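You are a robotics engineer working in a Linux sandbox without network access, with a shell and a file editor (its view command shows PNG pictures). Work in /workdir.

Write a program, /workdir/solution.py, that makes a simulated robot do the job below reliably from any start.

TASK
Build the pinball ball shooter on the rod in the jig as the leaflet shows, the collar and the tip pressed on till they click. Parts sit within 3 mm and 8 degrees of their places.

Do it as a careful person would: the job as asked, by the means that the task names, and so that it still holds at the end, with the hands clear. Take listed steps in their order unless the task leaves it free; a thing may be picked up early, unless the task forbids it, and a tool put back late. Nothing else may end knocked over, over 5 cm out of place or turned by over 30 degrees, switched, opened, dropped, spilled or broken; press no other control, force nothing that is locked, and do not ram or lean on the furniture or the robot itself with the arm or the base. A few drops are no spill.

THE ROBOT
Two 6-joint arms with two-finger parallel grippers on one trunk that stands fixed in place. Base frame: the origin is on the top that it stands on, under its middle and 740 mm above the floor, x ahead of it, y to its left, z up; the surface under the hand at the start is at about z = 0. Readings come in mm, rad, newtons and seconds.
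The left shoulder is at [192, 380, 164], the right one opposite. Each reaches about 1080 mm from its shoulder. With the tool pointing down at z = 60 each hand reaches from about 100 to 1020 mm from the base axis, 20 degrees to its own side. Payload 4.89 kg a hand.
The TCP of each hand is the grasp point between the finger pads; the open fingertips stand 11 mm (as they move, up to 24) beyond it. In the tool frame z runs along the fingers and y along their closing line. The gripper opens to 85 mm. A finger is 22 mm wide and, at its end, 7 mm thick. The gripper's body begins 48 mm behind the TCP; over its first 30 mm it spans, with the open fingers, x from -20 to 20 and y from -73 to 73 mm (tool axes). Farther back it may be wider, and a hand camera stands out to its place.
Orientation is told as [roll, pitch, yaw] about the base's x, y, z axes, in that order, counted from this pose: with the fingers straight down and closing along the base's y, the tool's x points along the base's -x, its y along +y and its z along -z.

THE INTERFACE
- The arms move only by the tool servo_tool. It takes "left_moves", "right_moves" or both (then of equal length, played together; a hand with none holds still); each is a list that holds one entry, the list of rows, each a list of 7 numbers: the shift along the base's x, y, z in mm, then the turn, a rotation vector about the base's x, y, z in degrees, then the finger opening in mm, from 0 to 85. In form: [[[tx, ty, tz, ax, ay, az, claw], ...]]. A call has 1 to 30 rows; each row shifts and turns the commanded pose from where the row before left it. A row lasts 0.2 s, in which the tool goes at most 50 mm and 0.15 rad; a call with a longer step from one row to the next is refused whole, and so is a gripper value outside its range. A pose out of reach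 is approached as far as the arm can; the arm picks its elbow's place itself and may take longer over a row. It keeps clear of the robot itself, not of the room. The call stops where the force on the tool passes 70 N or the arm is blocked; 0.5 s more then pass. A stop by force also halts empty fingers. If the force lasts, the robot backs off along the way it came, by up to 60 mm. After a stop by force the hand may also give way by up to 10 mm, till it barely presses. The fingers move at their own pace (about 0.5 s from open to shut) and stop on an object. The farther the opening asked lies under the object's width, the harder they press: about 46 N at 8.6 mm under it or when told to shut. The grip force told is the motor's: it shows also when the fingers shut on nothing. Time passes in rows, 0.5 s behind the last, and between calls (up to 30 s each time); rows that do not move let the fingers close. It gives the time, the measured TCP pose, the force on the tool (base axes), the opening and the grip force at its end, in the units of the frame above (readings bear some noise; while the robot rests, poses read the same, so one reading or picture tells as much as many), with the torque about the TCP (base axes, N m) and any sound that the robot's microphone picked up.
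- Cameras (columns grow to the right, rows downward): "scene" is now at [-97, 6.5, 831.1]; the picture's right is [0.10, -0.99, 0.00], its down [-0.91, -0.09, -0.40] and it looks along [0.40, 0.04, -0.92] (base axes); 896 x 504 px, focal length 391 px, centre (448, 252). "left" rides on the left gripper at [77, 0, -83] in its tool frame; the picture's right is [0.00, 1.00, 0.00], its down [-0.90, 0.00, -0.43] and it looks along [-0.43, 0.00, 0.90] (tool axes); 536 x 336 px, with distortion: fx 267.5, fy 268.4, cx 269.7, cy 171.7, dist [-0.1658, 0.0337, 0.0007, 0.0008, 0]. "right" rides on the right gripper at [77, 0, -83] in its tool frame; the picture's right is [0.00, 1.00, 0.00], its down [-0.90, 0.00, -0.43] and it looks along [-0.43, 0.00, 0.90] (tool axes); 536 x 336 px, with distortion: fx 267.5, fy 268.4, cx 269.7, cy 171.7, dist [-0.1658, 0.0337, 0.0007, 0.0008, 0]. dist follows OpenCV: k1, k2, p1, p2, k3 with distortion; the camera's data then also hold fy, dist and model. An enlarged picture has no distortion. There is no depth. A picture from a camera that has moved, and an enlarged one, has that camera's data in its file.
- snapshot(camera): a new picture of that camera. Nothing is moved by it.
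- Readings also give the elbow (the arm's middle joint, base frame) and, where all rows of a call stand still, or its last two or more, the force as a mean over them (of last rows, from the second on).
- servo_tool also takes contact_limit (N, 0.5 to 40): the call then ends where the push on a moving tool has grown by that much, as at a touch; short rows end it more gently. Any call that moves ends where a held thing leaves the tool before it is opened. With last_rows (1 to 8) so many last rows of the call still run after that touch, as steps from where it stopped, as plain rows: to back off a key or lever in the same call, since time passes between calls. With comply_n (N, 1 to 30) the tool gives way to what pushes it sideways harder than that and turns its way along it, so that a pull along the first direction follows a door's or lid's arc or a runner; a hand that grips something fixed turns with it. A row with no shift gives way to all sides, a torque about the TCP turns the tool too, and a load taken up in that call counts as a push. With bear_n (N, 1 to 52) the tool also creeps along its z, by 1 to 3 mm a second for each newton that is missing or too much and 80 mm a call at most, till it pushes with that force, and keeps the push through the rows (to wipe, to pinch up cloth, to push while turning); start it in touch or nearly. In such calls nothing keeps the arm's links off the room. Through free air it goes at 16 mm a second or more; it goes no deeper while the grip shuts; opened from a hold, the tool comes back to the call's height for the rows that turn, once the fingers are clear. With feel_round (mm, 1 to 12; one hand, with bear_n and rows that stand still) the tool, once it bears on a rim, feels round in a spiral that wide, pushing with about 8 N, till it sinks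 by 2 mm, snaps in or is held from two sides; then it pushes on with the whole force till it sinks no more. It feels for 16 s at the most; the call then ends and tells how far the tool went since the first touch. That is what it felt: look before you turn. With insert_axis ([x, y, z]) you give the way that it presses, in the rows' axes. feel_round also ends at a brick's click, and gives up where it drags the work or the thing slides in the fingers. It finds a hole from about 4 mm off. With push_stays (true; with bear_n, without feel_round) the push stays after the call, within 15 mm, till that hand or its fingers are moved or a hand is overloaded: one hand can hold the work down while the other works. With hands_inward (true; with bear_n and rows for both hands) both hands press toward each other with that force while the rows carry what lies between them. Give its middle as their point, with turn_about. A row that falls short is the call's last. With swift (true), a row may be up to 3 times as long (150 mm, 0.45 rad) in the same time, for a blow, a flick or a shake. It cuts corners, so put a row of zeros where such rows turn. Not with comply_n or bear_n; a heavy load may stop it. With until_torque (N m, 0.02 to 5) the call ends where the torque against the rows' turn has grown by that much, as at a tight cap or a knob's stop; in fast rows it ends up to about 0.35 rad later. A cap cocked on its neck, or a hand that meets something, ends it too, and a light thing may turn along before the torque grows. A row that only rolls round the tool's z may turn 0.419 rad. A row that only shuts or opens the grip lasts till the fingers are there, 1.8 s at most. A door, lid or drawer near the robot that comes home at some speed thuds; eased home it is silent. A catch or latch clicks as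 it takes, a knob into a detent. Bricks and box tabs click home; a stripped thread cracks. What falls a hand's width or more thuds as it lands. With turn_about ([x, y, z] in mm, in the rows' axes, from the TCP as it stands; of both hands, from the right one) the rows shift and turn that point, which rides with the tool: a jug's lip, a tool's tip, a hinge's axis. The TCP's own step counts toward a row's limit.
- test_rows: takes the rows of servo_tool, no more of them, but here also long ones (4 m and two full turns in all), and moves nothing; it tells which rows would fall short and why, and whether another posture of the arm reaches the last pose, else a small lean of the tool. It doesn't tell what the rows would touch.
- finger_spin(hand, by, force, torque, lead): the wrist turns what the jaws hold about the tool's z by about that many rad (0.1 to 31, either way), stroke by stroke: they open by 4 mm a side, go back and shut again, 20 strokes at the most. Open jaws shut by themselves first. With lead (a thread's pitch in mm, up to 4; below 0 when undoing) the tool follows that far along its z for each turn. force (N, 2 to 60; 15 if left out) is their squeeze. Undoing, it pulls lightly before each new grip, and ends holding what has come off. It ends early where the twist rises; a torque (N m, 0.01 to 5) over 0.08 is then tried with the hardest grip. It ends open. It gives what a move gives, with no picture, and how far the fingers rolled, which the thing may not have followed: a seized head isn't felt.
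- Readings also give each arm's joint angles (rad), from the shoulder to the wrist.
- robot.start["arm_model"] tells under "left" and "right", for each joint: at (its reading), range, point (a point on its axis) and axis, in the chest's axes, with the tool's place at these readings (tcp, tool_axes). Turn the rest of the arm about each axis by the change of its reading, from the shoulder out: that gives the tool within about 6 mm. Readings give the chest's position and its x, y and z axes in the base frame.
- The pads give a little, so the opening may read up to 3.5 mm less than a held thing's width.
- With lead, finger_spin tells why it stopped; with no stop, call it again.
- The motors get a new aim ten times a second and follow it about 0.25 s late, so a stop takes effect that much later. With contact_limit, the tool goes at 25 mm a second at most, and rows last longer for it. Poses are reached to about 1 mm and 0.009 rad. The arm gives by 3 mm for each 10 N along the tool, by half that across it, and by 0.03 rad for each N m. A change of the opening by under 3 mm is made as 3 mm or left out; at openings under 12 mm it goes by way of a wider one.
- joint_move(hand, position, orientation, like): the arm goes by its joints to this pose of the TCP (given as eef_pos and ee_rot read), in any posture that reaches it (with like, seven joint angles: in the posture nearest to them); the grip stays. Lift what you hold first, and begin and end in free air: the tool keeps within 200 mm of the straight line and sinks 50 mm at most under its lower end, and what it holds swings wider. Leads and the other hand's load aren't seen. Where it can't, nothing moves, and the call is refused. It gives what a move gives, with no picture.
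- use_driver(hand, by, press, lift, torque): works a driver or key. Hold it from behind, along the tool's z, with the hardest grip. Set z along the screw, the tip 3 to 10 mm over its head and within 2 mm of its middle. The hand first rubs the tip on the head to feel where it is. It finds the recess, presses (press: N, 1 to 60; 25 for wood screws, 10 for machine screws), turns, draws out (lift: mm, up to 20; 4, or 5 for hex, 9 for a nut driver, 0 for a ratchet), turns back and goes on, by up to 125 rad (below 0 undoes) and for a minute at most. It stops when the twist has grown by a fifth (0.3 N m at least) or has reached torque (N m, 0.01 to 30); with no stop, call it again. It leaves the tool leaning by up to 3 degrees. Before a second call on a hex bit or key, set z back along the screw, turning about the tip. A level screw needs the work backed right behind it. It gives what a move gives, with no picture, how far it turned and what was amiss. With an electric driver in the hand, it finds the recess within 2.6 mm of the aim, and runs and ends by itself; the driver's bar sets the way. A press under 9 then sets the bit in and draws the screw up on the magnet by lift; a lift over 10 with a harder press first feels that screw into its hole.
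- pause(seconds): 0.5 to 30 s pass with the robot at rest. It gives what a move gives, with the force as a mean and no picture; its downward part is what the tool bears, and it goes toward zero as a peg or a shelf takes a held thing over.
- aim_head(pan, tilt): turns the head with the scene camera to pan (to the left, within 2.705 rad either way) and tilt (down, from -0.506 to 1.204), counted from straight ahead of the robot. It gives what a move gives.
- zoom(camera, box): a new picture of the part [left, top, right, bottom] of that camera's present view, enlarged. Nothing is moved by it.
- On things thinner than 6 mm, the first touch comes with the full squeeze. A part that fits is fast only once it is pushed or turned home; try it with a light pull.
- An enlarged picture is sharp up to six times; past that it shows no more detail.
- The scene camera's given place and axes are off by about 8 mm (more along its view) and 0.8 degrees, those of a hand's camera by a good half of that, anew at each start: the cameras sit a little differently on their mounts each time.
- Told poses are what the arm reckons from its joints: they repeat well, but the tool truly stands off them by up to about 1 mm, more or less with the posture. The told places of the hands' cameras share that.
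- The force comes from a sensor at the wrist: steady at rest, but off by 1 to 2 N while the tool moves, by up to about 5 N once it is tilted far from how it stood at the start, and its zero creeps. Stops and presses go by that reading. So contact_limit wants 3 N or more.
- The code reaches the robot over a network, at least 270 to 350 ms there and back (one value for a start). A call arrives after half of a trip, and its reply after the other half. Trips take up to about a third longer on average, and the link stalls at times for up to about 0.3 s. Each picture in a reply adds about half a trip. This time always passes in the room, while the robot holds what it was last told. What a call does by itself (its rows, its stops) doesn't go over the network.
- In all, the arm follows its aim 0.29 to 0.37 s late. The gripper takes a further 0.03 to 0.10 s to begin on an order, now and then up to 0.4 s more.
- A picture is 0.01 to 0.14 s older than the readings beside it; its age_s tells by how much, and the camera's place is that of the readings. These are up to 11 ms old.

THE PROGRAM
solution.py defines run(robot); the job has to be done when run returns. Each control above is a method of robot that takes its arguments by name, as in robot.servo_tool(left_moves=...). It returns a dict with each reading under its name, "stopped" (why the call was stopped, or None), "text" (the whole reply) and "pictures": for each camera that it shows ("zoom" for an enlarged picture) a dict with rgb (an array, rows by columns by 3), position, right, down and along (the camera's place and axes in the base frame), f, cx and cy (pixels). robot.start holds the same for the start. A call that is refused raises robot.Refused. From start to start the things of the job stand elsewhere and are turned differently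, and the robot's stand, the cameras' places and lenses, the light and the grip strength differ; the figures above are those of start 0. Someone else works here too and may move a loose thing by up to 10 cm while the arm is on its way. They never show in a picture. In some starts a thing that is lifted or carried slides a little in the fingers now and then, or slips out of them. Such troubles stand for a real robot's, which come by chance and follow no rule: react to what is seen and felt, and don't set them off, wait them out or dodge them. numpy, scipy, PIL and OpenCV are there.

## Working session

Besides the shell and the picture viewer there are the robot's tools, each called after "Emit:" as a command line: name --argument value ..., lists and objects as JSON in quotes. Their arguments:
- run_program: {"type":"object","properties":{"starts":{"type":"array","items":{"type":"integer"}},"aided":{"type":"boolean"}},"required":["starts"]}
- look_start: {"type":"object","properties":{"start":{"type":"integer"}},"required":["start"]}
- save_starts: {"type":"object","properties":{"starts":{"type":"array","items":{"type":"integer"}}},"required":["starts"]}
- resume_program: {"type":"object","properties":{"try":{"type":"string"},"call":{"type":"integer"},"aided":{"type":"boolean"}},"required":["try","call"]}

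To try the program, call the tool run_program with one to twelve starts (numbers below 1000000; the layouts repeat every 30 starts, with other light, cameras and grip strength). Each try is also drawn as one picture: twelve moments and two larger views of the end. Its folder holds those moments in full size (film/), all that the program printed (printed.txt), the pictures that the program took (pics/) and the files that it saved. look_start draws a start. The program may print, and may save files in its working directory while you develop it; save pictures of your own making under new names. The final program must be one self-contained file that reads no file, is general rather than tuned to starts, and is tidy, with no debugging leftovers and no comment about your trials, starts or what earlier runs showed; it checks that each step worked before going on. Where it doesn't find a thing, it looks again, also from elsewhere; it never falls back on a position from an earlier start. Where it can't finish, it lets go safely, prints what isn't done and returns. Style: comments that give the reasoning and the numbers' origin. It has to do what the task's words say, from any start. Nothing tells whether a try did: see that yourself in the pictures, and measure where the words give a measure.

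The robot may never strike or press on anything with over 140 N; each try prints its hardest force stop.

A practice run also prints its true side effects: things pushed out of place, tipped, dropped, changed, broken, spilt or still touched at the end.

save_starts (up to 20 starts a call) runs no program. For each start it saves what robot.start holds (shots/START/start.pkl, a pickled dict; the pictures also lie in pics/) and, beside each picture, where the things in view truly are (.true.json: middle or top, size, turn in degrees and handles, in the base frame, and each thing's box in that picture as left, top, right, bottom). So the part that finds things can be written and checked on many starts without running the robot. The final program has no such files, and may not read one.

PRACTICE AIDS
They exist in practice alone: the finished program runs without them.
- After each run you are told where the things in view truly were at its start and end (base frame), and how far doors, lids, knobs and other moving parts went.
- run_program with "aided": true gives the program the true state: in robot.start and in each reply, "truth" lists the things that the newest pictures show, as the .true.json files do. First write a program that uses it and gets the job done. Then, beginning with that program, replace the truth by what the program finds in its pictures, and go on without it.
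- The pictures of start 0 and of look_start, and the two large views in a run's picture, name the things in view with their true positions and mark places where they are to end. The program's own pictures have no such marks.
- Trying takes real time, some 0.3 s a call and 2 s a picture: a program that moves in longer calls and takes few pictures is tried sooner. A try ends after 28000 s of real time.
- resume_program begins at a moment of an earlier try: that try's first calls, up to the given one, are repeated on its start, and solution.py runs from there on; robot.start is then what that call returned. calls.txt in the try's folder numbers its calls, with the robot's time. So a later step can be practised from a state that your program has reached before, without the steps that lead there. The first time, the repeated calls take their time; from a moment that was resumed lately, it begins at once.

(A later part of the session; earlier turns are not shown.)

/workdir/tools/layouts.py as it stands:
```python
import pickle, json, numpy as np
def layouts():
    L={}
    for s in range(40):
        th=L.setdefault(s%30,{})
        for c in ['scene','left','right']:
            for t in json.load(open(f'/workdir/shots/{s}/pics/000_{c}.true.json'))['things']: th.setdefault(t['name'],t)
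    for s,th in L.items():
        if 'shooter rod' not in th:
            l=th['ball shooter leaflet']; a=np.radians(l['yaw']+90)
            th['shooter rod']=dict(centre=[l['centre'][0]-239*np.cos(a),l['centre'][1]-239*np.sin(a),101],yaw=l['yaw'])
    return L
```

```bash
cd /workdir; cat dev/p5_see.py
```

```text
# --------------------------------------------------------------------------------------
# Recognising things: their edges are projected into a picture, for many trial poses at
# once, and compared with the edges that the picture shows.
# --------------------------------------------------------------------------------------
def loop(size, height, face=0, outer=True, rounding=None, centre=(0, 0), weight=1.0, count=24):
    """A level circle (`size` is its radius) or rounded rectangle (`size` is length and width).
    It shows if the face it borders does (1 upward, -1 downward), or its outer wall does.
    A row for each point: the point, the tangent, two normals."""
    half = np.array(size) / 2 if rounding else np.array([size, size])
    rounding = rounding or size
    angles = np.radians(np.arange(0.5, 361))
    curve = (rounding * np.exp(1j * angles) + (half[0] - rounding) * np.sign(np.cos(angles))
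             + 1j * (half[1] - rounding) * np.sign(np.sin(angles)) + complex(*centre))
    arc = np.r_[0, np.cumsum(np.abs(np.diff(curve)))]
    along = (np.arange(count) + 0.5) * arc[-1] / count
    flat, ahead = (np.interp(along + step, arc, curve)[:, None] for step in (0, 0.01))
    tangents = (ahead - flat) / np.abs(ahead - flat)
    points, tangents = (np.hstack([c.real, c.imag, 0 * c.real]) for c in (flat, tangents))
    return np.stack([points + height * UP, tangents * weight * arc[-1] / count,
                     0 * points + face * UP, outer * np.cross(tangents, UP)], axis=1)


@dataclass
class Shape:
    loops: list
    walls: tuple = ()       # (radius, from, to) of upright cylinders, whose outline depends on the view

    def __post_init__(self):
        self.rows = np.concatenate(self.loops)

    def outline(self, view, at, axes):
        """Pixels and pixel tangents of the edges for n poses; hidden edges have no length."""
        eye = np.einsum("ni,nij->nj", view.camera.at - at, axes)
        points, tangents = self.rows[:, 0], self.rows[:, 1]
        facing = np.maximum(*(eye @ normals.T - np.sum(points * normals, axis=1)
                              for normals in (self.rows[:, 2], self.rows[:, 3])))
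        points, tangents = [points + 0 * eye[:, None]], [tangents * (facing > 0)[..., None]]
        for radius, low, high in self.walls:
            flat = eye[:, :1] + 1j * eye[:, 1:2]
            beside = np.maximum(np.abs(flat), radius)
            rims = radius * flat / beside * np.exp(np.array([1j, -1j]) * np.arccos(radius / beside))
            for height in low + (np.arange(8) + 0.5) / 8 * (high - low):
                points.append(np.dstack([rims.real, rims.imag, 0 * rims.real + height]))
                tangents.append(0 * points[-1] + (beside > radius)[..., None] * (high - low) / 8 * UP)
        points, tangents = (np.concatenate(rows, axis=1) @ axes.transpose(0, 2, 1) for rows in (points, tangents))
        pixels = view.project(points + at[:, None])
        return pixels, (view.project(points + at[:, None] + 0.01 * tangents) - pixels) * 100

    def match(self, view, at, axes, blur=0.0):
        """The share of the outline that lies on like edges, from -1 to 1, for n poses."""
        pixels, tangents = self.outline(view, at, axes)
        lengths = np.abs(tangents) + 1e-9
        agreement = -np.real(view.edges(pixels, blur) * np.conj(tangents) ** 2) / lengths
        return agreement.sum(axis=1) / lengths.sum(axis=1)


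def slides(directions, reach):
    return [np.r_[reach * np.asarray(direction, float), 0, 0, 0] for direction in directions]


def spin(axis, degrees):
    return [np.r_[0, 0, 0, np.radians(degrees) * np.asarray(axis, float)]]


LEVEL = np.eye(3)[:2]


def settle(view, shape, pose, freedoms, pivot=None, finest=0.25):
    """The best pose within reach of `pose` and its match. Each freedom is a shift and a turn about
    the pivot that may be applied either way. A grid over them all is halved round its best
    point, on ever sharper edges, till its steps are under `finest` pixels."""
    pivot = pose.at if pivot is None else pivot
    freedoms = np.array(freedoms)

    def poses(shares):
        twists = shares @ freedoms
        turns = turn(twists[:, 3:])
        return pivot + twists[:, :3] + turns @ (pose.at - pivot), turns @ pose.axes

    pixels = shape.outline(view, *poses(np.eye(len(freedoms) + 1)[:, 1:] * 0.1))[0]
    spans = 10 * np.sqrt(np.mean(np.abs(pixels[1:] - pixels[0]) ** 2, axis=1)) + 1e-6
    step = max(3.0, (np.prod(2 * spans + 3) / 2500) ** (1 / len(spans)))
    best, counts = np.zeros(len(spans)), np.ceil(spans / step)
    while step > finest / 2:
        grid = np.stack(np.meshgrid(*(np.arange(-n, n + 1) for n in counts)), -1).reshape(-1, len(spans))
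        shares = np.clip(best + grid * step / spans, -1, 1)
        best = shares[np.argmax(shape.match(view, *poses(shares), max(step / 2, 1)))]
        step, counts = step / 2, [2] * len(spans)
    at, axes = poses(best[None])
    return Pose(at[0], axes[0]), shape.match(view, at, axes)[0]


SCREWS = 43.0
JIG_SHAPE = Shape([loop(JIG_SIZE[:2], JIG_SIZE[2], 1, rounding=4, count=72), loop(15.5, 29, 1),
                   *(loop(3.8, 28.3, 1, centre=(0, side * SCREWS), count=12) for side in (-1, 1))])
SCREW_SHAPE = Shape([loop(3.8, 0, 1)])
ROD_END_SHAPE = Shape([loop(2.75, 0, 1, weight=2), loop(4.0, -1.2, 1)])
# Points of the jig that can be told sharply, and how far off the first fit may leave them.
LANDMARKS = (([0, -SCREWS, 28.3], SCREW_SHAPE, 2.5), ([0, SCREWS, 28.3], SCREW_SHAPE, 2.5),
             ([0, 0, ROD_TOP], ROD_END_SHAPE, 7.0))


def fit_jig(view, guess, reach, degrees):
    """The fit includes the height, which takes up a camera's error along its view."""
    pose, _ = settle(view, JIG_SHAPE, guess, slides(LEVEL, reach) + spin(UP, degrees))
    toward_eye = unit(view.camera.at - pose.at)
    return settle(view, JIG_SHAPE, pose, slides(LEVEL, 3) + slides([toward_eye], 16) + spin(UP, 2))


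def sightings(view, jig):
    """The landmarks that the view shows: (view, place on the jig, pixel)."""
    pose, match = fit_jig(view, jig, 25, 6)
    found = []
    for point, shape, reach in LANDMARKS if match > 0.4 else ():
        mark, match = settle(view, shape, standing(pose.place(point)), slides(LEVEL, reach), finest=0.1)
        if match > 0.4 and view.inside(view.project(mark.at), 12):
            found.append((view, point, view.project(mark.at)))
    return found


def adjust(seen, mount, jig):
    """The camera's mount and the jig's pose that explain the sightings best, and their misses in
    mm. Seen with the hand turned several ways, an error of the mount goes round with the hand,
    while one of the jig stays. The mount is held near what was told (5 mm, 0.5 degrees)."""
    def unpack(x):
        return mount @ Pose(x[:3], turn(x[3:6] / 600)), jig @ standing([x[6], x[7], 0], x[8] / 100)

    def misses(x):
        trial_mount, trial_jig = unpack(x)
        result = []
        for view, point, pixel in seen:
            view.camera, place = view.tool @ trial_mount, trial_jig.place(point)
            result.append((view.project(place) - pixel) / view.scale(place))
        return np.array(result)

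    # A miss of 0.3 mm is what the noise of the told poses gives.
    best = optimize.least_squares(lambda x: np.r_[misses(x).view(float) / 0.3, x[:6] / [4, 4, 10, 5, 5, 5]], np.zeros(9), loss="soft_l1").x
    return *unpack(best), np.abs(misses(best))


def coil_shape(part, end, middle, wire):
    """A spring, with the radii of its wire's centre line. Rings stand for the turns, which
    match at any phase."""
    ends = [loop(end + side * wire / 2, height, face, outer=side > 0) for side in (-1, 1)
            for height, face in ((part.length - wire / 2, 1), (wire / 2, -1))]
    turns = [loop(end + (middle - end) * np.sin(np.pi * share), share * part.length, weight=0.6, count=12)
             for share in np.arange(1, 7) / 7]
    belly = [loop(middle + 0.3, part.length / 2, face, outer=False, weight=0.6) for face in (-1, 1) if middle > end]
    return Shape(ends + turns + belly)


SHAPES = {
    JIG: JIG_SHAPE,
    BLOCK: Shape([loop(BLOCK_SIZE[:2], BLOCK_SIZE[2], 1, rounding=1, count=72)]),
    SHORT_SPRING: coil_shape(SHORT_SPRING, 6.6, 7.9, 1.3),
    LONG_SPRING: coil_shape(LONG_SPRING, 6.1, 6.1, 1.2),
    HOUSING: Shape([loop(FLANGE[:2], FLANGE[2], 1, rounding=12, count=48),
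                    loop(9.25, 45, 1, weight=1.5), loop(5.5, 45, 1, outer=False, weight=2),
                    *(loop(3.4, 5.5, 1, centre=(side * 20, 0), count=12) for side in (-1, 1))], ((9.25, 5, 45),)),
    COLLAR: Shape([loop(8.8, 10, 1), loop(8.8, 0, -1), loop(4.3, 10, 1, outer=False), loop(4.3, 0, -1, outer=False)],
                  ((9.0, 0, 10),)),
    TIP: Shape([loop(8.0, 0, -1), loop(5.2, 0, -1, outer=False), loop(8.0, 15, weight=0.5), loop(5.75, 22, 1),
                loop(8.0, 19, 1, weight=0.2)], ((8.0, 0, 19),))}


def appearance(view, part, pose):
    """Within the outline: how warm the colour is, how much lighter it is than round about and
    how full of edges. Last, how full of edges a band 2 to 6 mm outside it is."""
    pixels, tangents = SHAPES[part].outline(view, pose.at[None], pose.axes[None])
    hull = cv2.convexHull(np.round(pixels[tangents != 0][:, None].view(float)).astype(np.int32))
    outside = cv2.fillConvexPoly(np.ones(view.shade.shape, np.uint8), hull, 0)
    beyond = cv2.distanceTransform(outside, cv2.DIST_L2, 3) / view.scale(middle_of(part, pose))
    body, band = outside == 0, (beyond > 2) & (beyond < 6)
    if not (body.any() and band.any()):
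        return np.zeros(4)
    return np.array([np.percentile(view.warmth[body], 85), np.median(view.shade[body]) - np.median(view.shade[band]),
                     view.busy[body].mean(), view.busy[band].mean()])


def rests(part, fallen):
    """The poses in which a thing may rest over the origin, and whether its turn matters."""
    poses = []
    if part is not TIP or fallen:
        count = {JIG: 18, BLOCK: 30, HOUSING: 12}.get(part, 1)
        poses += [standing([0, 0, 0], yaw) for yaw in np.arange(count) * np.pi / count]
    if part is TIP or fallen and part is not BLOCK:
        count = 24 if part is LONG_SPRING else 12
        poses += [lying(part, part.radius * UP, yaw) for yaw in np.arange(count) * np.pi / count]
    return poses


def refit(view, part, pose, reach, degrees):
    """The thing slid and turned on its support till it matches best."""
    turns = spin(UP, degrees) if part in (JIG, BLOCK, HOUSING) or not pose.upright else []
    return settle(view, SHAPES[part], pose, slides(LEVEL, reach) + turns, middle_of(part, pose))


def scan(view, part, spots, poses, step, count=4):
    """The best few fits, (pose, match), of the poses shifted to the spots, a grid of `step` mm."""
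    to_edge = cv2.distanceTransform((view.busy < 0.6).astype(np.uint8), cv2.DIST_L2, 3)
    near = [sample(to_edge, view.project(spots + middle_of(part, pose))[:, None])[:, 0]
            < (part.radius + step) * view.scale(spots) for pose in poses]
    matches = np.zeros((len(poses), len(spots)))
    for row, pose, tried in zip(matches, poses, near):
        if tried.any():
            row[tried] = SHAPES[part].match(view, spots[tried] + pose.at, np.tile(pose.axes, (tried.sum(), 1, 1)),
                                            step / 2 * view.scale(spots.mean(axis=0)))
    fits = []
    while len(fits) < count and matches.max() > 0.15:
        which, where = np.unravel_index(np.argmax(matches), matches.shape)
        fits.append(refit(view, part, poses[which].shifted(spots[where]), step, 12))
        matches[:, np.linalg.norm(spots - spots[where], axis=1) < 1.5 * part.radius] = 0
    return fits


def jig_guesses(view):
    """Places in a wide view with wood round them and bare table beyond, which the wood-coloured
    floor hasn't, fitted with the jig's outline."""
    spots = np.mgrid[-300:1000:6, -1000:1000:6, 0:1].reshape(3, -1).T.astype(float)
    spots = spots[view.inside(view.project(spots), 8)][:32000]
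    ring = np.array([heading(azimuth) for azimuth in AZIMUTHS[::4]])
    wood, table = (np.median(sample(view.warmth, view.project(spots[:, None] + radius * ring + JIG.length * UP)), axis=1)
                   for radius in (26, 80))
    spots = spots[(wood > 0.15) & (wood - table > 0.12)]
    return [pose for pose, _ in scan(view, JIG, spots, rests(JIG, False), 6)] if len(spots) else []


class Sheet(Shape):
    """Printed lines run beside a leaflet's edges, so only a step up to white counts here."""

    def match(self, view, at, axes, blur=0.0):
        pixels, tangents = self.outline(view, at, axes)
        inward = -1j * tangents / (np.abs(tangents) + 1e-9) * (1.5 + blur)
        steps = sample(view.shade, pixels + inward) - sample(view.shade, pixels - inward)
        return np.mean(np.clip(steps / 0.4, -1, 1) * view.inside(pixels, 3 + blur), axis=1)


SHEET = Sheet([loop((305, 420), 0, 1, outer=False, rounding=1, centre=(152.5, 0), count=120)])


def fit_leaflet(view, jig):
    """The leaflet's lower edge is somewhere about 140 mm beyond the jig, and it leans back by 30 degrees."""
    guess = jig @ Pose(np.array([140.0, 0, 1]), turn([0, np.radians(30 - 90), 0]))
    return settle(view, SHEET, guess, slides(jig.axes.T[:2], 70) + spin(UP, 14))
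```

```bash
cd /workdir; cat dev/a_job.py
```

```text
import pickle, time, traceback
np.set_printoptions(precision=1,suppress=True,linewidth=200)
NAMES=dict(zip(PARTS,['short barrel spring','shooter housing','long shooter spring','brass shooter collar','white shooter tip']))
def true_pose(part,t):
    c=np.array(t['centre'],float)
    return standing([*c[:2],t['foot_top_z'][0]],np.radians(t['yaw'])) if t['tilt']<45 else lying(part,c,np.radians(t['yaw']))
class Spy:
    def __init__(s,robot):
        s.r=robot; s.start=robot.start; s.Refused=robot.Refused; s.T={t['name']:t for t in robot.start.get('truth',[])}; s.data=[]; s.tag=''; s.n=0; s.last=dict(robot.start); s.now={}
    def servo_tool(s,**k):
        r=s.r.servo_tool(**k); s.n+=1; s.last.update(r)
        extra=[l for l in r['text'].split('\n') if not l.startswith(('left','right','chest','clock','head','stops so'))]
        if extra: print('   call',s.n,r['clock'],[e[:110] for e in extra])
        return r
    def zoom(s,**k):
        r=s.r.zoom(**k); s.n+=1; s.now={t['name']:t for t in r.get('truth',[])}; s.T.update(s.now)
        p=dict(r['pictures']['zoom']); p['rgb']=cv2.imencode('.png',np.ascontiguousarray(p['rgb']))[1]; h=k['camera']
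        s.data.append(dict(n=s.n,tag=s.tag,hand=h,pic=p,truth=dict(s.T),now=list(s.now),read={a:b for a,b in s.last.items() if a.startswith(('left','right','clock'))}))
        return r
class Job:
    def __init__(s,robot):
        s.spy=robot; s.room=Room(); s.arms=Arms(robot,s.room); s.eyes=Eyes(robot,s.arms); s.places={}
    def say(s,*a): print(f"[{s.spy.n} t={s.arms.readings['clock']}]",*a)
    def find_jig(s):
        for hand in HANDS:
            pan,roll=s.room.joints[hand][[0,5]]
            s.arms.go(hand,np.array([pan,*FOLDED[:4],roll]))
        for quarter in (0,1,-1,2):
            for hand in HANDS:
                j=s.room.joints[hand].copy()
                aim=bearing(([250,0,0]-s.arms.tool(hand).at)*MIRROR[hand])+quarter*np.pi/2
                j[5]=np.clip(wrap(j[0]-aim),-2.9,2.9); s.arms.go(hand,j)
                s.spy.tag='wide'; v=s.eyes.picture(hand)
                r=s.spy.T.get('shooter rod')
                if r and v.inside(v.project(np.array([*r['centre'][:2],28.])),20):
                    s.jig=standing([*r['centre'][:2],0],np.radians(r['yaw']+90))
                    s.spy.tag='jigfar'; s.eyes.picture(hand,s.jig.place(28*UP),160)
                    return
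    def setup(s):
        s.find_jig(); furnish(s.room,s.jig); s.planner=Planner(s.room,s.jig)
        s.room.solids['leaflet']=slab(s.jig.place([260,0,135]),[340,620,270],bearing(s.jig.axes[:,0]))
        s.planner.choose_parks(); s.say('parks',s.room.parks)
        s.hand=hand=min(HANDS,key=lambda h:abs(np.linalg.norm(SHOULDER*MIRROR[h]-s.jig.at)-560))
        s.arms.go(other(hand),s.room.parks[other(hand)])
        s.spy.tag='leaflet'; s.eyes.look(hand,s.jig.place([140,0,60]),520,540,(10,20,30),SURVEY_RAY,('leaflet',))
        s.spy.tag='jigmid'; s.eyes.picture(hand,s.jig.place(28*UP),100)
        t=s.spy.T['ball shooter leaflet']; a=np.radians(t['yaw']+90); s.room.solids['leaflet']=easel(np.array(t['centre'])*[1,1,0]-97*heading(a),a)
        s.calibrated=set(); s.calibrate(hand)
    def calibrate(s,hand):
        s.calibrated.add(hand); top=s.jig.place(ROD_TOP*UP); used=[]
        ray=CAMERA_AXES.T@attitude(0,np.radians(38)).T@-UP
        for k in range(3):
            P=s.eyes.viewpoints(hand,top,175,(0,),ray,('stack',))
            az=bearing(forward(hand,P)[1][:,:,2].T)
            if used: P=P[np.argsort(-np.minimum(np.abs(wrap(az[:,None]-used)).min(axis=1),1.5),kind='stable')]
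            s.eyes.go_to_any(hand,P); used.append(bearing(s.arms.tool(hand).axes[:,2]))
            s.spy.tag='calib'; s.eyes.picture(hand,s.jig.place(28*UP),115)
            s.spy.tag='calibtop'; s.eyes.picture(hand,top,30)
        s.say('calib az',np.degrees(used))
    def support(s):
        if 'spring peg block' in s.spy.T: t=s.spy.T['spring peg block']; s.room.solids['block']=slab(np.array(t['centre'])*[1,1,.5],BLOCK_SIZE,np.radians(t['yaw']))
    def search(s,parts,around):
        hand=s.hand
        cells=s.jig.place([(x,y,8) for x in range(-240,241,15) for y in range(-405,406,15)])
        cells=cells[np.min([f(cells) for n,f in s.room.solids.items() if n not in('table','block')],axis=0)>8]
        near=spacing(cells,cells)<120; weight=np.exp(-np.linalg.norm(cells-around,axis=1)/250)
        unseen=np.ones(len(cells),bool); k=0
        while unseen.any() and any(p not in s.places for p in parts) and k<16:
            k+=1; target=cells[np.argmax((near@(weight*unseen))*unseen)]
            s.spy.tag='tile'; v=s.eyes.look(hand,target,250,500,(0,15,30,45),SURVEY_RAY)
            unseen&=np.linalg.norm(cells-target,axis=1)>30
            if v is None: s.say('no view of',target); continue
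            seen=v.inside(v.project(cells),22)&s.room.in_sight(hand,v.camera.at,cells); unseen&=~seen
            for p in parts:
                if p not in s.places and NAMES[p] in s.spy.now:
                    pose=true_pose(p,s.spy.T[NAMES[p]])
                    if np.linalg.norm((cells[seen]-middle_of(p,pose))[:,:2],axis=1).min(initial=99)<14:
                        s.spy.tag='cand '+p.name; s.eyes.picture(hand,middle_of(p,pose),100); s.place(p,pose)
        s.support(); s.say('tiles',k,'unseen',unseen.mean())
    def place(s,part,pose):
        s.places[part]=pose; s.room.solids[part.name]=solid_of(part,pose)
    def forget(s,part):
        s.places.pop(part,None); s.room.solids.pop(part.name,None)
    def use(s,hand):
        if hand!=s.hand: s.arms.claw[s.hand]=85; s.arms.go(s.hand,s.room.parks[s.hand]); s.hand=hand
        if hand not in s.calibrated: s.calibrate(hand)
    def pick(s,part,grip):
        hand,pose=grip.hand,s.places[part]; rise=hover_height(part,pose)*UP
        s.arms.claw[hand]=grip.opening; s.arms.reach(hand,grip.tool.shifted(rise))
        s.spy.tag='hover '+part.name; s.eyes.picture(hand,middle_of(part,pose),70 if part is HOUSING else 50)
        seen=true_pose(part,s.spy.T[NAMES[part]])
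        if NAMES[part] not in s.spy.now or np.linalg.norm(middle_of(part,seen)-middle_of(part,pose))>3: s.say('MOVED',pose.at,s.spy.T[NAMES[part]]); s.forget(part); raise Setback('moved')
        if s.arms.line(hand,grip.tool,5,contact_limit=8):
            s.arms.line(hand,grip.tool.shifted(rise)); s.forget(part); raise Setback('touched on the way down')
        width=s.arms.fingers(hand,0); tool=s.arms.tool(hand); s.say('grip',width,step_between(grip.tool,tool))
        s.forget(part)
        if not -4.2<width-grip.width<2:
            s.arms.fingers(hand,grip.opening); s.arms.shift(hand,rise); raise Setback('wrong width')
        held=tool.inverted()@pose; held.at[1]=0
        s.arms.shift(hand,rise+15*UP,20); s.inhand(hand,part,held,'lifted')
        return held
    def inhand(s,hand,part,held,tag):
        pose=s.arms.tool(hand)@held; s.spy.tag=tag+' '+part.name; s.eyes.picture(hand,middle_of(part,pose),60 if part in(HOUSING,LONG_SPRING) else 40); s.spy.data[-1]['held']=(held.at,held.axes)
        t=s.spy.T[NAMES[part]]; d=np.array(t['centre'])-middle_of(part,pose)
        s.say(tag,part.name,'off',d,'tool',d@s.arms.tool(hand).axes,'tilt',t['tilt'],'yaw',t['yaw'],round(np.degrees(bearing(pose.axes[:,0]))),'op',s.arms.opening(hand),'F',s.arms.force(hand), '' if NAMES[part] in s.spy.now else 'UNSEEN')
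        return d
    def set_down(s,part,grip,held):
        hand=grip.hand; tool=grip.goal@held.inverted(); rise=hover_height(part,grip.goal)*UP
        s.arms.reach(hand,tool.shifted(rise+15*UP),25); s.arms.line(hand,tool.shifted(-UP),5,contact_limit=5)
        s.arms.fingers(hand,40); s.arms.shift(hand,rise); s.spy.tag='setdown '+part.name; s.eyes.picture(hand,middle_of(part,grip.goal),50); s.place(part,grip.goal.shifted((s.spy.T[NAMES[part]]['centre']-middle_of(part,grip.goal))*[1,1,0]))
        s.say('set down',grip.goal.at,s.spy.T[NAMES[part]])
    def thread(s,hand,part,held):
        top,_=s.planner.onto_rod(hand,part,held); tool=top@held.inverted()
        s.arms.reach(hand,tool.shifted(45*UP),30); s.arms.line(hand,tool.shifted(12*UP),15)
        d=s.inhand(hand,part,held,'atrod')
        if np.linalg.norm(d)>30: raise Setback('lost')
        if np.linalg.norm(d)>2: tool=tool.shifted(-d)
        for k,off in enumerate([0*UP]+[1.6*heading(a) for a in np.radians([0,120,240,60,180,300])]):
            s.arms.line(hand,tool.shifted(off+4*UP),10)
            if not s.arms.line(hand,tool.shifted(off-6*UP),1.2,contact_limit=4) or step_between(tool,s.arms.tool(hand))[2]<-2.8: break
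            s.say('blocked',step_between(tool,s.arms.tool(hand))[:3],s.arms.force(hand)); s.inhand(hand,part,held,'blocked'); s.arms.shift(hand,5*UP)
        s.say('entered',k,step_between(tool,s.arms.tool(hand))[:3],s.arms.force(hand))
        low=lowest_on_rod(part,held); goal=low-ROD_TOP-(3 if low==part.seat else 0)
        for k in range(4):
            left=goal-(s.arms.tool(hand).at[2]-tool.at[2])
            touched=s.arms.shift(hand,left*UP,2 if part is TIP else 5,contact_limit=12 if part is TIP else 7)
            z=s.arms.tool(hand).at[2]-tool.at[2]+ROD_TOP; s.say('sunk to',round(z,1),touched,s.arms.force(hand),step_between(tool,s.arms.tool(hand)))
            if z<low+7: break
        s.inhand(hand,part,held,'seated')
        s.arms.fingers(hand,2*part.radius+16); s.arms.line(hand,tool.shifted(45*UP))
    def inspect(s,part):
        s.spy.tag='onrod '+part.name; v=s.eyes.look(s.hand,s.jig.place((part.seat+part.length/2)*UP),110 if part in(HOUSING,LONG_SPRING) else 70,230,(45,35,55),ignore=('stack',))
        s.say('on rod',v is not None,s.spy.T[NAMES[part]])
    def press(s,part):
        hand=s.hand; opening=11 if part is COLLAR else 0; reach=finger_reach(opening); top=part.seat+part.length
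        tools=[Pose(s.jig.place((top+reach)*UP),attitude(a,0)) for a in AZIMUTHS]
        lee=s.planner.column(hand,tools,(60,0),opening,('rod','stack')); tool=tools[np.argmin(s.planner.travel_cost(hand,tools)+99*(lee<2))]
        s.arms.claw[hand]=opening; s.arms.reach(hand,tool.shifted(55*UP)); s.arms.line(hand,tool.shifted(25*UP),15); s.say('press opening',s.arms.opening(hand))
        f0=s.arms.force(hand); s.arms.line(hand,tool.shifted(-6*UP),2,contact_limit=4); c0=s.arms.clicks
        for k in range(12):
            s.say('press',round(s.arms.tool(hand).at[2]-reach,1),s.arms.force(hand)-f0,s.arms.opening(hand),s.arms.clicks)
            if (s.arms.force(hand)-f0)[2]>48 or (s.arms.clicks>c0 and (s.arms.force(hand)-f0)[2]>25): break
            s.arms.play(hand,[np.array([0,0,-1.5,0,0,0])]*2)
        s.arms.shift(hand,70*UP)
    def mount(s,part):
        around=s.places[part].at if part in s.places else s.jig.at
        for attempt in range(5):
            try:
                if part not in s.places: s.search([part],around)
                if part not in s.places: s.say('NOT FOUND',s.spy.T[NAMES[part]]); return False
                s.say(part.name,s.spy.T[NAMES[part]]); t0=time.time()
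                grip=s.planner.plan(part,s.places[part],[s.hand]) or s.planner.plan(part,s.places[part],HANDS)
                if grip is None: s.say('NO PLAN'); return False
                s.say('plan',grip.hand,round(np.degrees(np.arcsin(grip.tool.axes[2,0]))),grip.opening,round(grip.cost,1),grip.goal and grip.goal.at,round(time.time()-t0,1))
                s.use(grip.hand); held=s.pick(part,grip)
                if grip.goal: s.set_down(part,grip,held); continue
                s.thread(grip.hand,part,held)
                if part is HOUSING: s.room.solids['stack']=solid_of(HOUSING,standing(s.jig.place(51*UP),bearing(s.jig.axes[:,1])))
                s.inspect(part)
                if part.clicks: s.press(part); s.inspect(part)
                return True
            except Setback as e:
                s.say('SETBACK',e); s.spy.tag='setback'; s.eyes.picture(s.hand); s.say(s.spy.T[NAMES[part]]); around=s.arms.tool(s.hand).at*[1,1,0]
                s.arms.fingers(s.hand,max(34,s.arms.claw[s.hand])); s.arms.shift(s.hand,30*UP)
def run(robot):
    spy=Spy(robot); t0=time.time()
    try:
        job=Job(spy); job.setup(); job.search(PARTS,job.jig.at)
        for part in PARTS:
            if not job.mount(part): break
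        job.say('done',time.time()-t0)
    except Exception: traceback.print_exc(file=__import__('sys').stdout)
    pickle.dump(spy.data,open('data.pkl','wb'))
```

```bash
cd /workdir; cat tools/lib.py tools/ds.py tools/t_plan.py tools/t_tiles.py; ls runs; ls start0/pics; ls shots | head -40
```

```text
import sys,time,pickle,glob,os; sys.path[:0]=['/workdir/tools']
for f in sorted(glob.glob('/workdir/dev/p[0-9]_*.py')): exec(compile(open(f).read(),f,'exec'))
from ds import load, montage
from layouts import layouts
np.set_printoptions(precision=2,suppress=True,linewidth=200)
NAMES=dict(zip(PARTS,['short barrel spring','shooter housing','long shooter spring','brass shooter collar','white shooter tip']))
def true_pose(part,t):
    c=np.array(t['centre'],float)
    return standing([*c[:2],t['foot_top_z'][0]],np.radians(t['yaw'])) if t['tilt']<45 else lying(part,c-part.radius*UP,np.radians(t['yaw']))
def tool_of(e,h=None):
    h=h or e['hand']; r=e['read']; return Pose(np.array(r[h+'_eef_pos']),Rotation.from_euler('xyz',r[h+'_ee_rot']).as_matrix()@TOOL_DOWN)
def world(th,e=None):
    room=Room(); r=th['shooter rod']; jig=standing([*r['centre'][:2],0],np.radians(r['yaw']+90)); furnish(room,jig)
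    t=th['ball shooter leaflet']; a=np.radians(t['yaw']+90); room.solids['leaflet']=easel(np.array(t['centre'])*[1,1,0]-97*heading(a),a)
    if 'spring peg block' in th: t=th['spring peg block']; b=standing(np.array(t['centre'])*[1,1,0],np.radians(t['yaw'])); room.solids['block']=solid_of(BLOCK,b); room.solids['pegs']=pegs_of(b)
    poses={p:true_pose(p,th[n]) for p,n in NAMES.items() if n in th and th[n]['centre'][2]<46 and np.linalg.norm(np.array(th[n]['centre'][:2])-jig.at[:2])>5}
    for p in poses: room.solids[p.name]=solid_of(p,poses[p])
    if e: room.joints={h:np.delete(e['read'][h+'_joint angles'],2) for h in HANDS}; room.parks=dict(room.joints)
    return room,jig,poses
RUNS=['010_start1','010_start4']+[f'011_start{k}' for k in (0,2,3,5,6,7,8,9,10,11,12,13)]
def told_mount(e): return tool_of(e).inverted()@told_pose(e['pic'])
def view_of(e,mount=None):
    v=View(e['pic'],tool_of(e),mount or told_mount(e)); v.raw=e['pic']['rgb']; return v
def draw(v,items,k=2):
    im=cv2.resize(v.raw,None,fx=k,fy=k,interpolation=cv2.INTER_CUBIC)
    for shape,pose,*col in items:
        px,t=shape.outline(v,pose.at[None],pose.axes[None])
        for p in px[0][np.abs(t[0])>1e-6]: cv2.circle(im,(int((p.real+.5)*k*4),int((p.imag+.5)*k*4)),6,col[0] if col else (255,0,255),-1,cv2.LINE_AA,2)
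    return im
def true_jig(d):
    r=d[-1]['truth']['shooter rod']; return standing([*r['centre'][:2],0],np.radians(r['yaw']+90))
def calibrated(d,tags=('calib','jigmid'),verbose=False):
    jig=true_jig(d); out={}
    for h in HANDS:
        E=[e for e in d if e['hand']==h and e['tag'] in tags]
        if len(E)<3: continue
        m=told_mount([e for e in d if e['hand']==h][0]); seen=[s for e in E for s in sightings(view_of(e,m),jig)]
        mount,j,miss=adjust(seen,m,jig); out[h]=mount; out['jig']=j
        c=m.inverted()@mount
        if verbose: print(d[0]['run'],h,len(seen),'/',3*len(E),'jig',(j.at-jig.at)[:2],f'{np.degrees(bearing(j.axes[:,0])):.2f}',c.at,Rotation.from_matrix(c.axes).as_rotvec(degrees=True),miss)
    return out
def dataset(runs=RUNS):
    f='/workdir/view/calib.pkl'; C=pickle.load(open(f,'rb')) if os.path.exists(f) else {}
    for run in runs:
        d=load(run)
        if 'shooter rod' not in d[-1]['truth']: continue
        if run not in C: C[run]={k:(p.at,p.axes) for k,p in calibrated(d,('calib','jigmid','jigfar')).items()}; pickle.dump(C,open(f,'wb'))
        for e in d:
            e['mount']=Pose(*C[run][e['hand']]) if e['hand'] in C[run] else told_mount(e); e['jig']=Pose(*C[run]['jig']); e['d']=d
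            e['part']=next((p for p in PARTS if e['tag'].endswith(p.name)),None)
            yield e
def crop(v,im,point,mm,k=2):
    c=v.project(point); h=v.scale(point)*mm/2; M=np.array([[1,0,-(c.real+.5-h*1.6)*k],[0,1,-(c.imag+.5-h)*k]])
    return cv2.warpAffine(im,M,(int(3.2*h*k),int(2*h*k)))
import pickle, cv2, numpy as np, sys, glob
def load(run):
    d=pickle.load(open(f'/workdir/runs/{run}/data.pkl','rb'))
    for e in d: e['pic']['rgb']=cv2.imdecode(e['pic']['rgb'],1); e['run']=run
    return d
def montage(items,out,cols=4,w=440):
    ims=[]
    for img,label in items:
        img=np.ascontiguousarray(np.clip(img,0,255).astype(np.uint8)[...,::-1]); h=int(w*336/536)
        s=min(w/img.shape[1],h/img.shape[0]); i=cv2.resize(img,None,fx=s,fy=s,interpolation=cv2.INTER_AREA if s<1 else cv2.INTER_CUBIC)[:h,:w]
        i=np.pad(i,((0,h-i.shape[0]),(0,w-i.shape[1]),(0,0))); cv2.putText(i,label,(4,14),0,0.45,(0,0,255),1); ims.append(i)
    while len(ims)%cols: ims.append(np.zeros_like(ims[0]))
    cv2.imwrite(out,np.vstack([np.hstack(ims[k:k+cols]) for k in range(0,len(ims),cols)]))
if __name__=='__main__':
    runs=sys.argv[1].split(','); sel=sys.argv[2].split(',') if len(sys.argv)>2 else ['']
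    cols=int(sys.argv[3]) if len(sys.argv)>3 else 5
    it=[(e['pic']['rgb'],f"{r[-7:]} {e['n']} {e['tag']}") for r in runs for e in load(r) if any(e['tag'].startswith(s) or s==str(e['n']) for s in sel)]
    montage(it,'/workdir/view/a.png',cols,1750//cols); print(len(it))
exec(open('/workdir/tools/lib.py').read())
for s,th in layouts().items():
    if len(sys.argv)>1 and str(s) not in sys.argv[1:] or s==21: continue
    room,jig,poses=world(th); d=pickle.load(open(f'/workdir/shots/{s}/start.pkl','rb'))
    room.joints={h:np.array([d[h+'_joint angles'][0],*FOLDED]) for h in HANDS}
    hand=min(HANDS,key=lambda h:abs(np.linalg.norm(SHOULDER*MIRROR[h]-jig.at)-560))
    pl=Planner(room,jig,hand); t0=time.time(); pl.choose_parks(); room.joints=dict(room.parks)
    o=f"{s:2d}"
    for p,pose in poses.items():
        g=pl.plan(p,pose); o+=' | '+p.name[:3]+' '
        if g is None: o+='NONE'
        else:
            pl.hand=g.hand
            o+=f"{g.hand[0]} {np.degrees(np.arcsin(g.tool.axes[2,0])):.0f} o{g.opening-g.width:.0f} c{g.cost:.1f}"+(f' MOVE w{g.width:.0f} {np.linalg.norm(g.goal.at-pose.at):.0f}' if g.goal else f' f{lowest_on_rod(p,g.held)-p.seat:.0f}')
            t=g.tool.shifted(hover_height(p,pose)*UP); w=room.route(g.hand,inverse(g.hand,t.at,t.axes)[0],g.opening)
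            if w is None: o+=' NOROUTE'
        del room.solids[p.name]
        if g and not g.goal:
            t=g.tool.shifted((hover_height(p,pose)+15)*UP); room.joints[g.hand]=inverse(g.hand,t.at,t.axes)[0]; t=pl.onto_rod(g.hand,p,g.held)[0][0].shifted(45*UP)
            if room.route(g.hand,inverse(g.hand,t.at,t.axes)[0],g.width,30) is None: o+=' NOCARRY'
            room.joints=dict(room.parks)
        if p is HOUSING: room.solids['stack']=solid_of(HOUSING,standing(jig.place(51*UP),bearing(jig.axes[:,1])))
    print(o,f'{time.time()-t0:.0f}s',flush=True)
exec(open('/workdir/tools/lib.py').read())
out=[]
for e in dataset(RUNS[int(sys.argv[1])::2]):
    if e['tag']!='tile': continue
    th={**e['d'][-1]['truth'],**e['truth']}; room,jig,poses=world(th,e); v=view_of(e,e['mount'])
    for p in PARTS: room.solids.pop(p.name,None)
    block=room.solids.pop('block',None); t0=time.time()
    for p in (BLOCK,*PARTS):
        step=5 if p is BLOCK else 2.5
        sp=jig.place(np.mgrid[-240:241:step,-405:406:step,0:1].reshape(3,-1).T)
        sp=sp[v.inside(v.project(sp),4)]
        sp=sp[np.min([f(sp+5*UP) for n,f in room.solids.items() if n!='table'],axis=0)>2]
        sp=sp[room.in_sight(e['hand'],v.camera.at,sp+8*UP)]
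        if block and p is not BLOCK: sp[block(sp+5*UP)<=0,2]=10
        if not len(sp): continue
        fits=scan(v,p,sp,rests(p,False),step)
        n='spring peg block' if p is BLOCK else NAMES[p]; t=e['truth'].get(n)
        c=np.array(t['centre']) if t and n in e['now'] else np.full(3,1e4)
        vis=np.linalg.norm((sp-c)[:,:2],axis=1).min()<4 and v.inside(v.project(c),22) and c[2]<50 and (t['tilt']<45 or p is TIP)
        hit=False
        for q,s in fits:
            ok=np.linalg.norm((middle_of(p,q)-c)[:2])<6; hit|=ok
            out.append(dict(run=e['run'],n=e['n'],part=p.name,ok=ok,vis=vis,s=s,f=appearance(v,p,q),im=crop(v,draw(v,[(SHAPES[p],q)]),middle_of(p,q),100)))
        if vis and not hit: print('MISSED',e['run'],e['n'],p.name,c)
pickle.dump(out,open(f'/workdir/view/tiles{sys.argv[1]}.pkl','wb')); print(time.time()-t0)
002_start1
004_start1
005_start4
006_start13
007_start13
008_start13
009_start7
010_start1
010_start4
011_start0
011_start10
011_start11
011_start12
011_start13
011_start2
011_start3
011_start5
011_start6
011_start7
011_start8
011_start9
012_start2
000_left.json
000_left.png
000_right.json
000_right.png
000_scene.json
000_scene.png
0
1
10
11
12
13
14
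15
16
17
18
19
2
20
21
22
23
24
25
26
27
28
29
3
30
31
32
33
34
35
36
37
38
39
4
5
6
7
8
9
```

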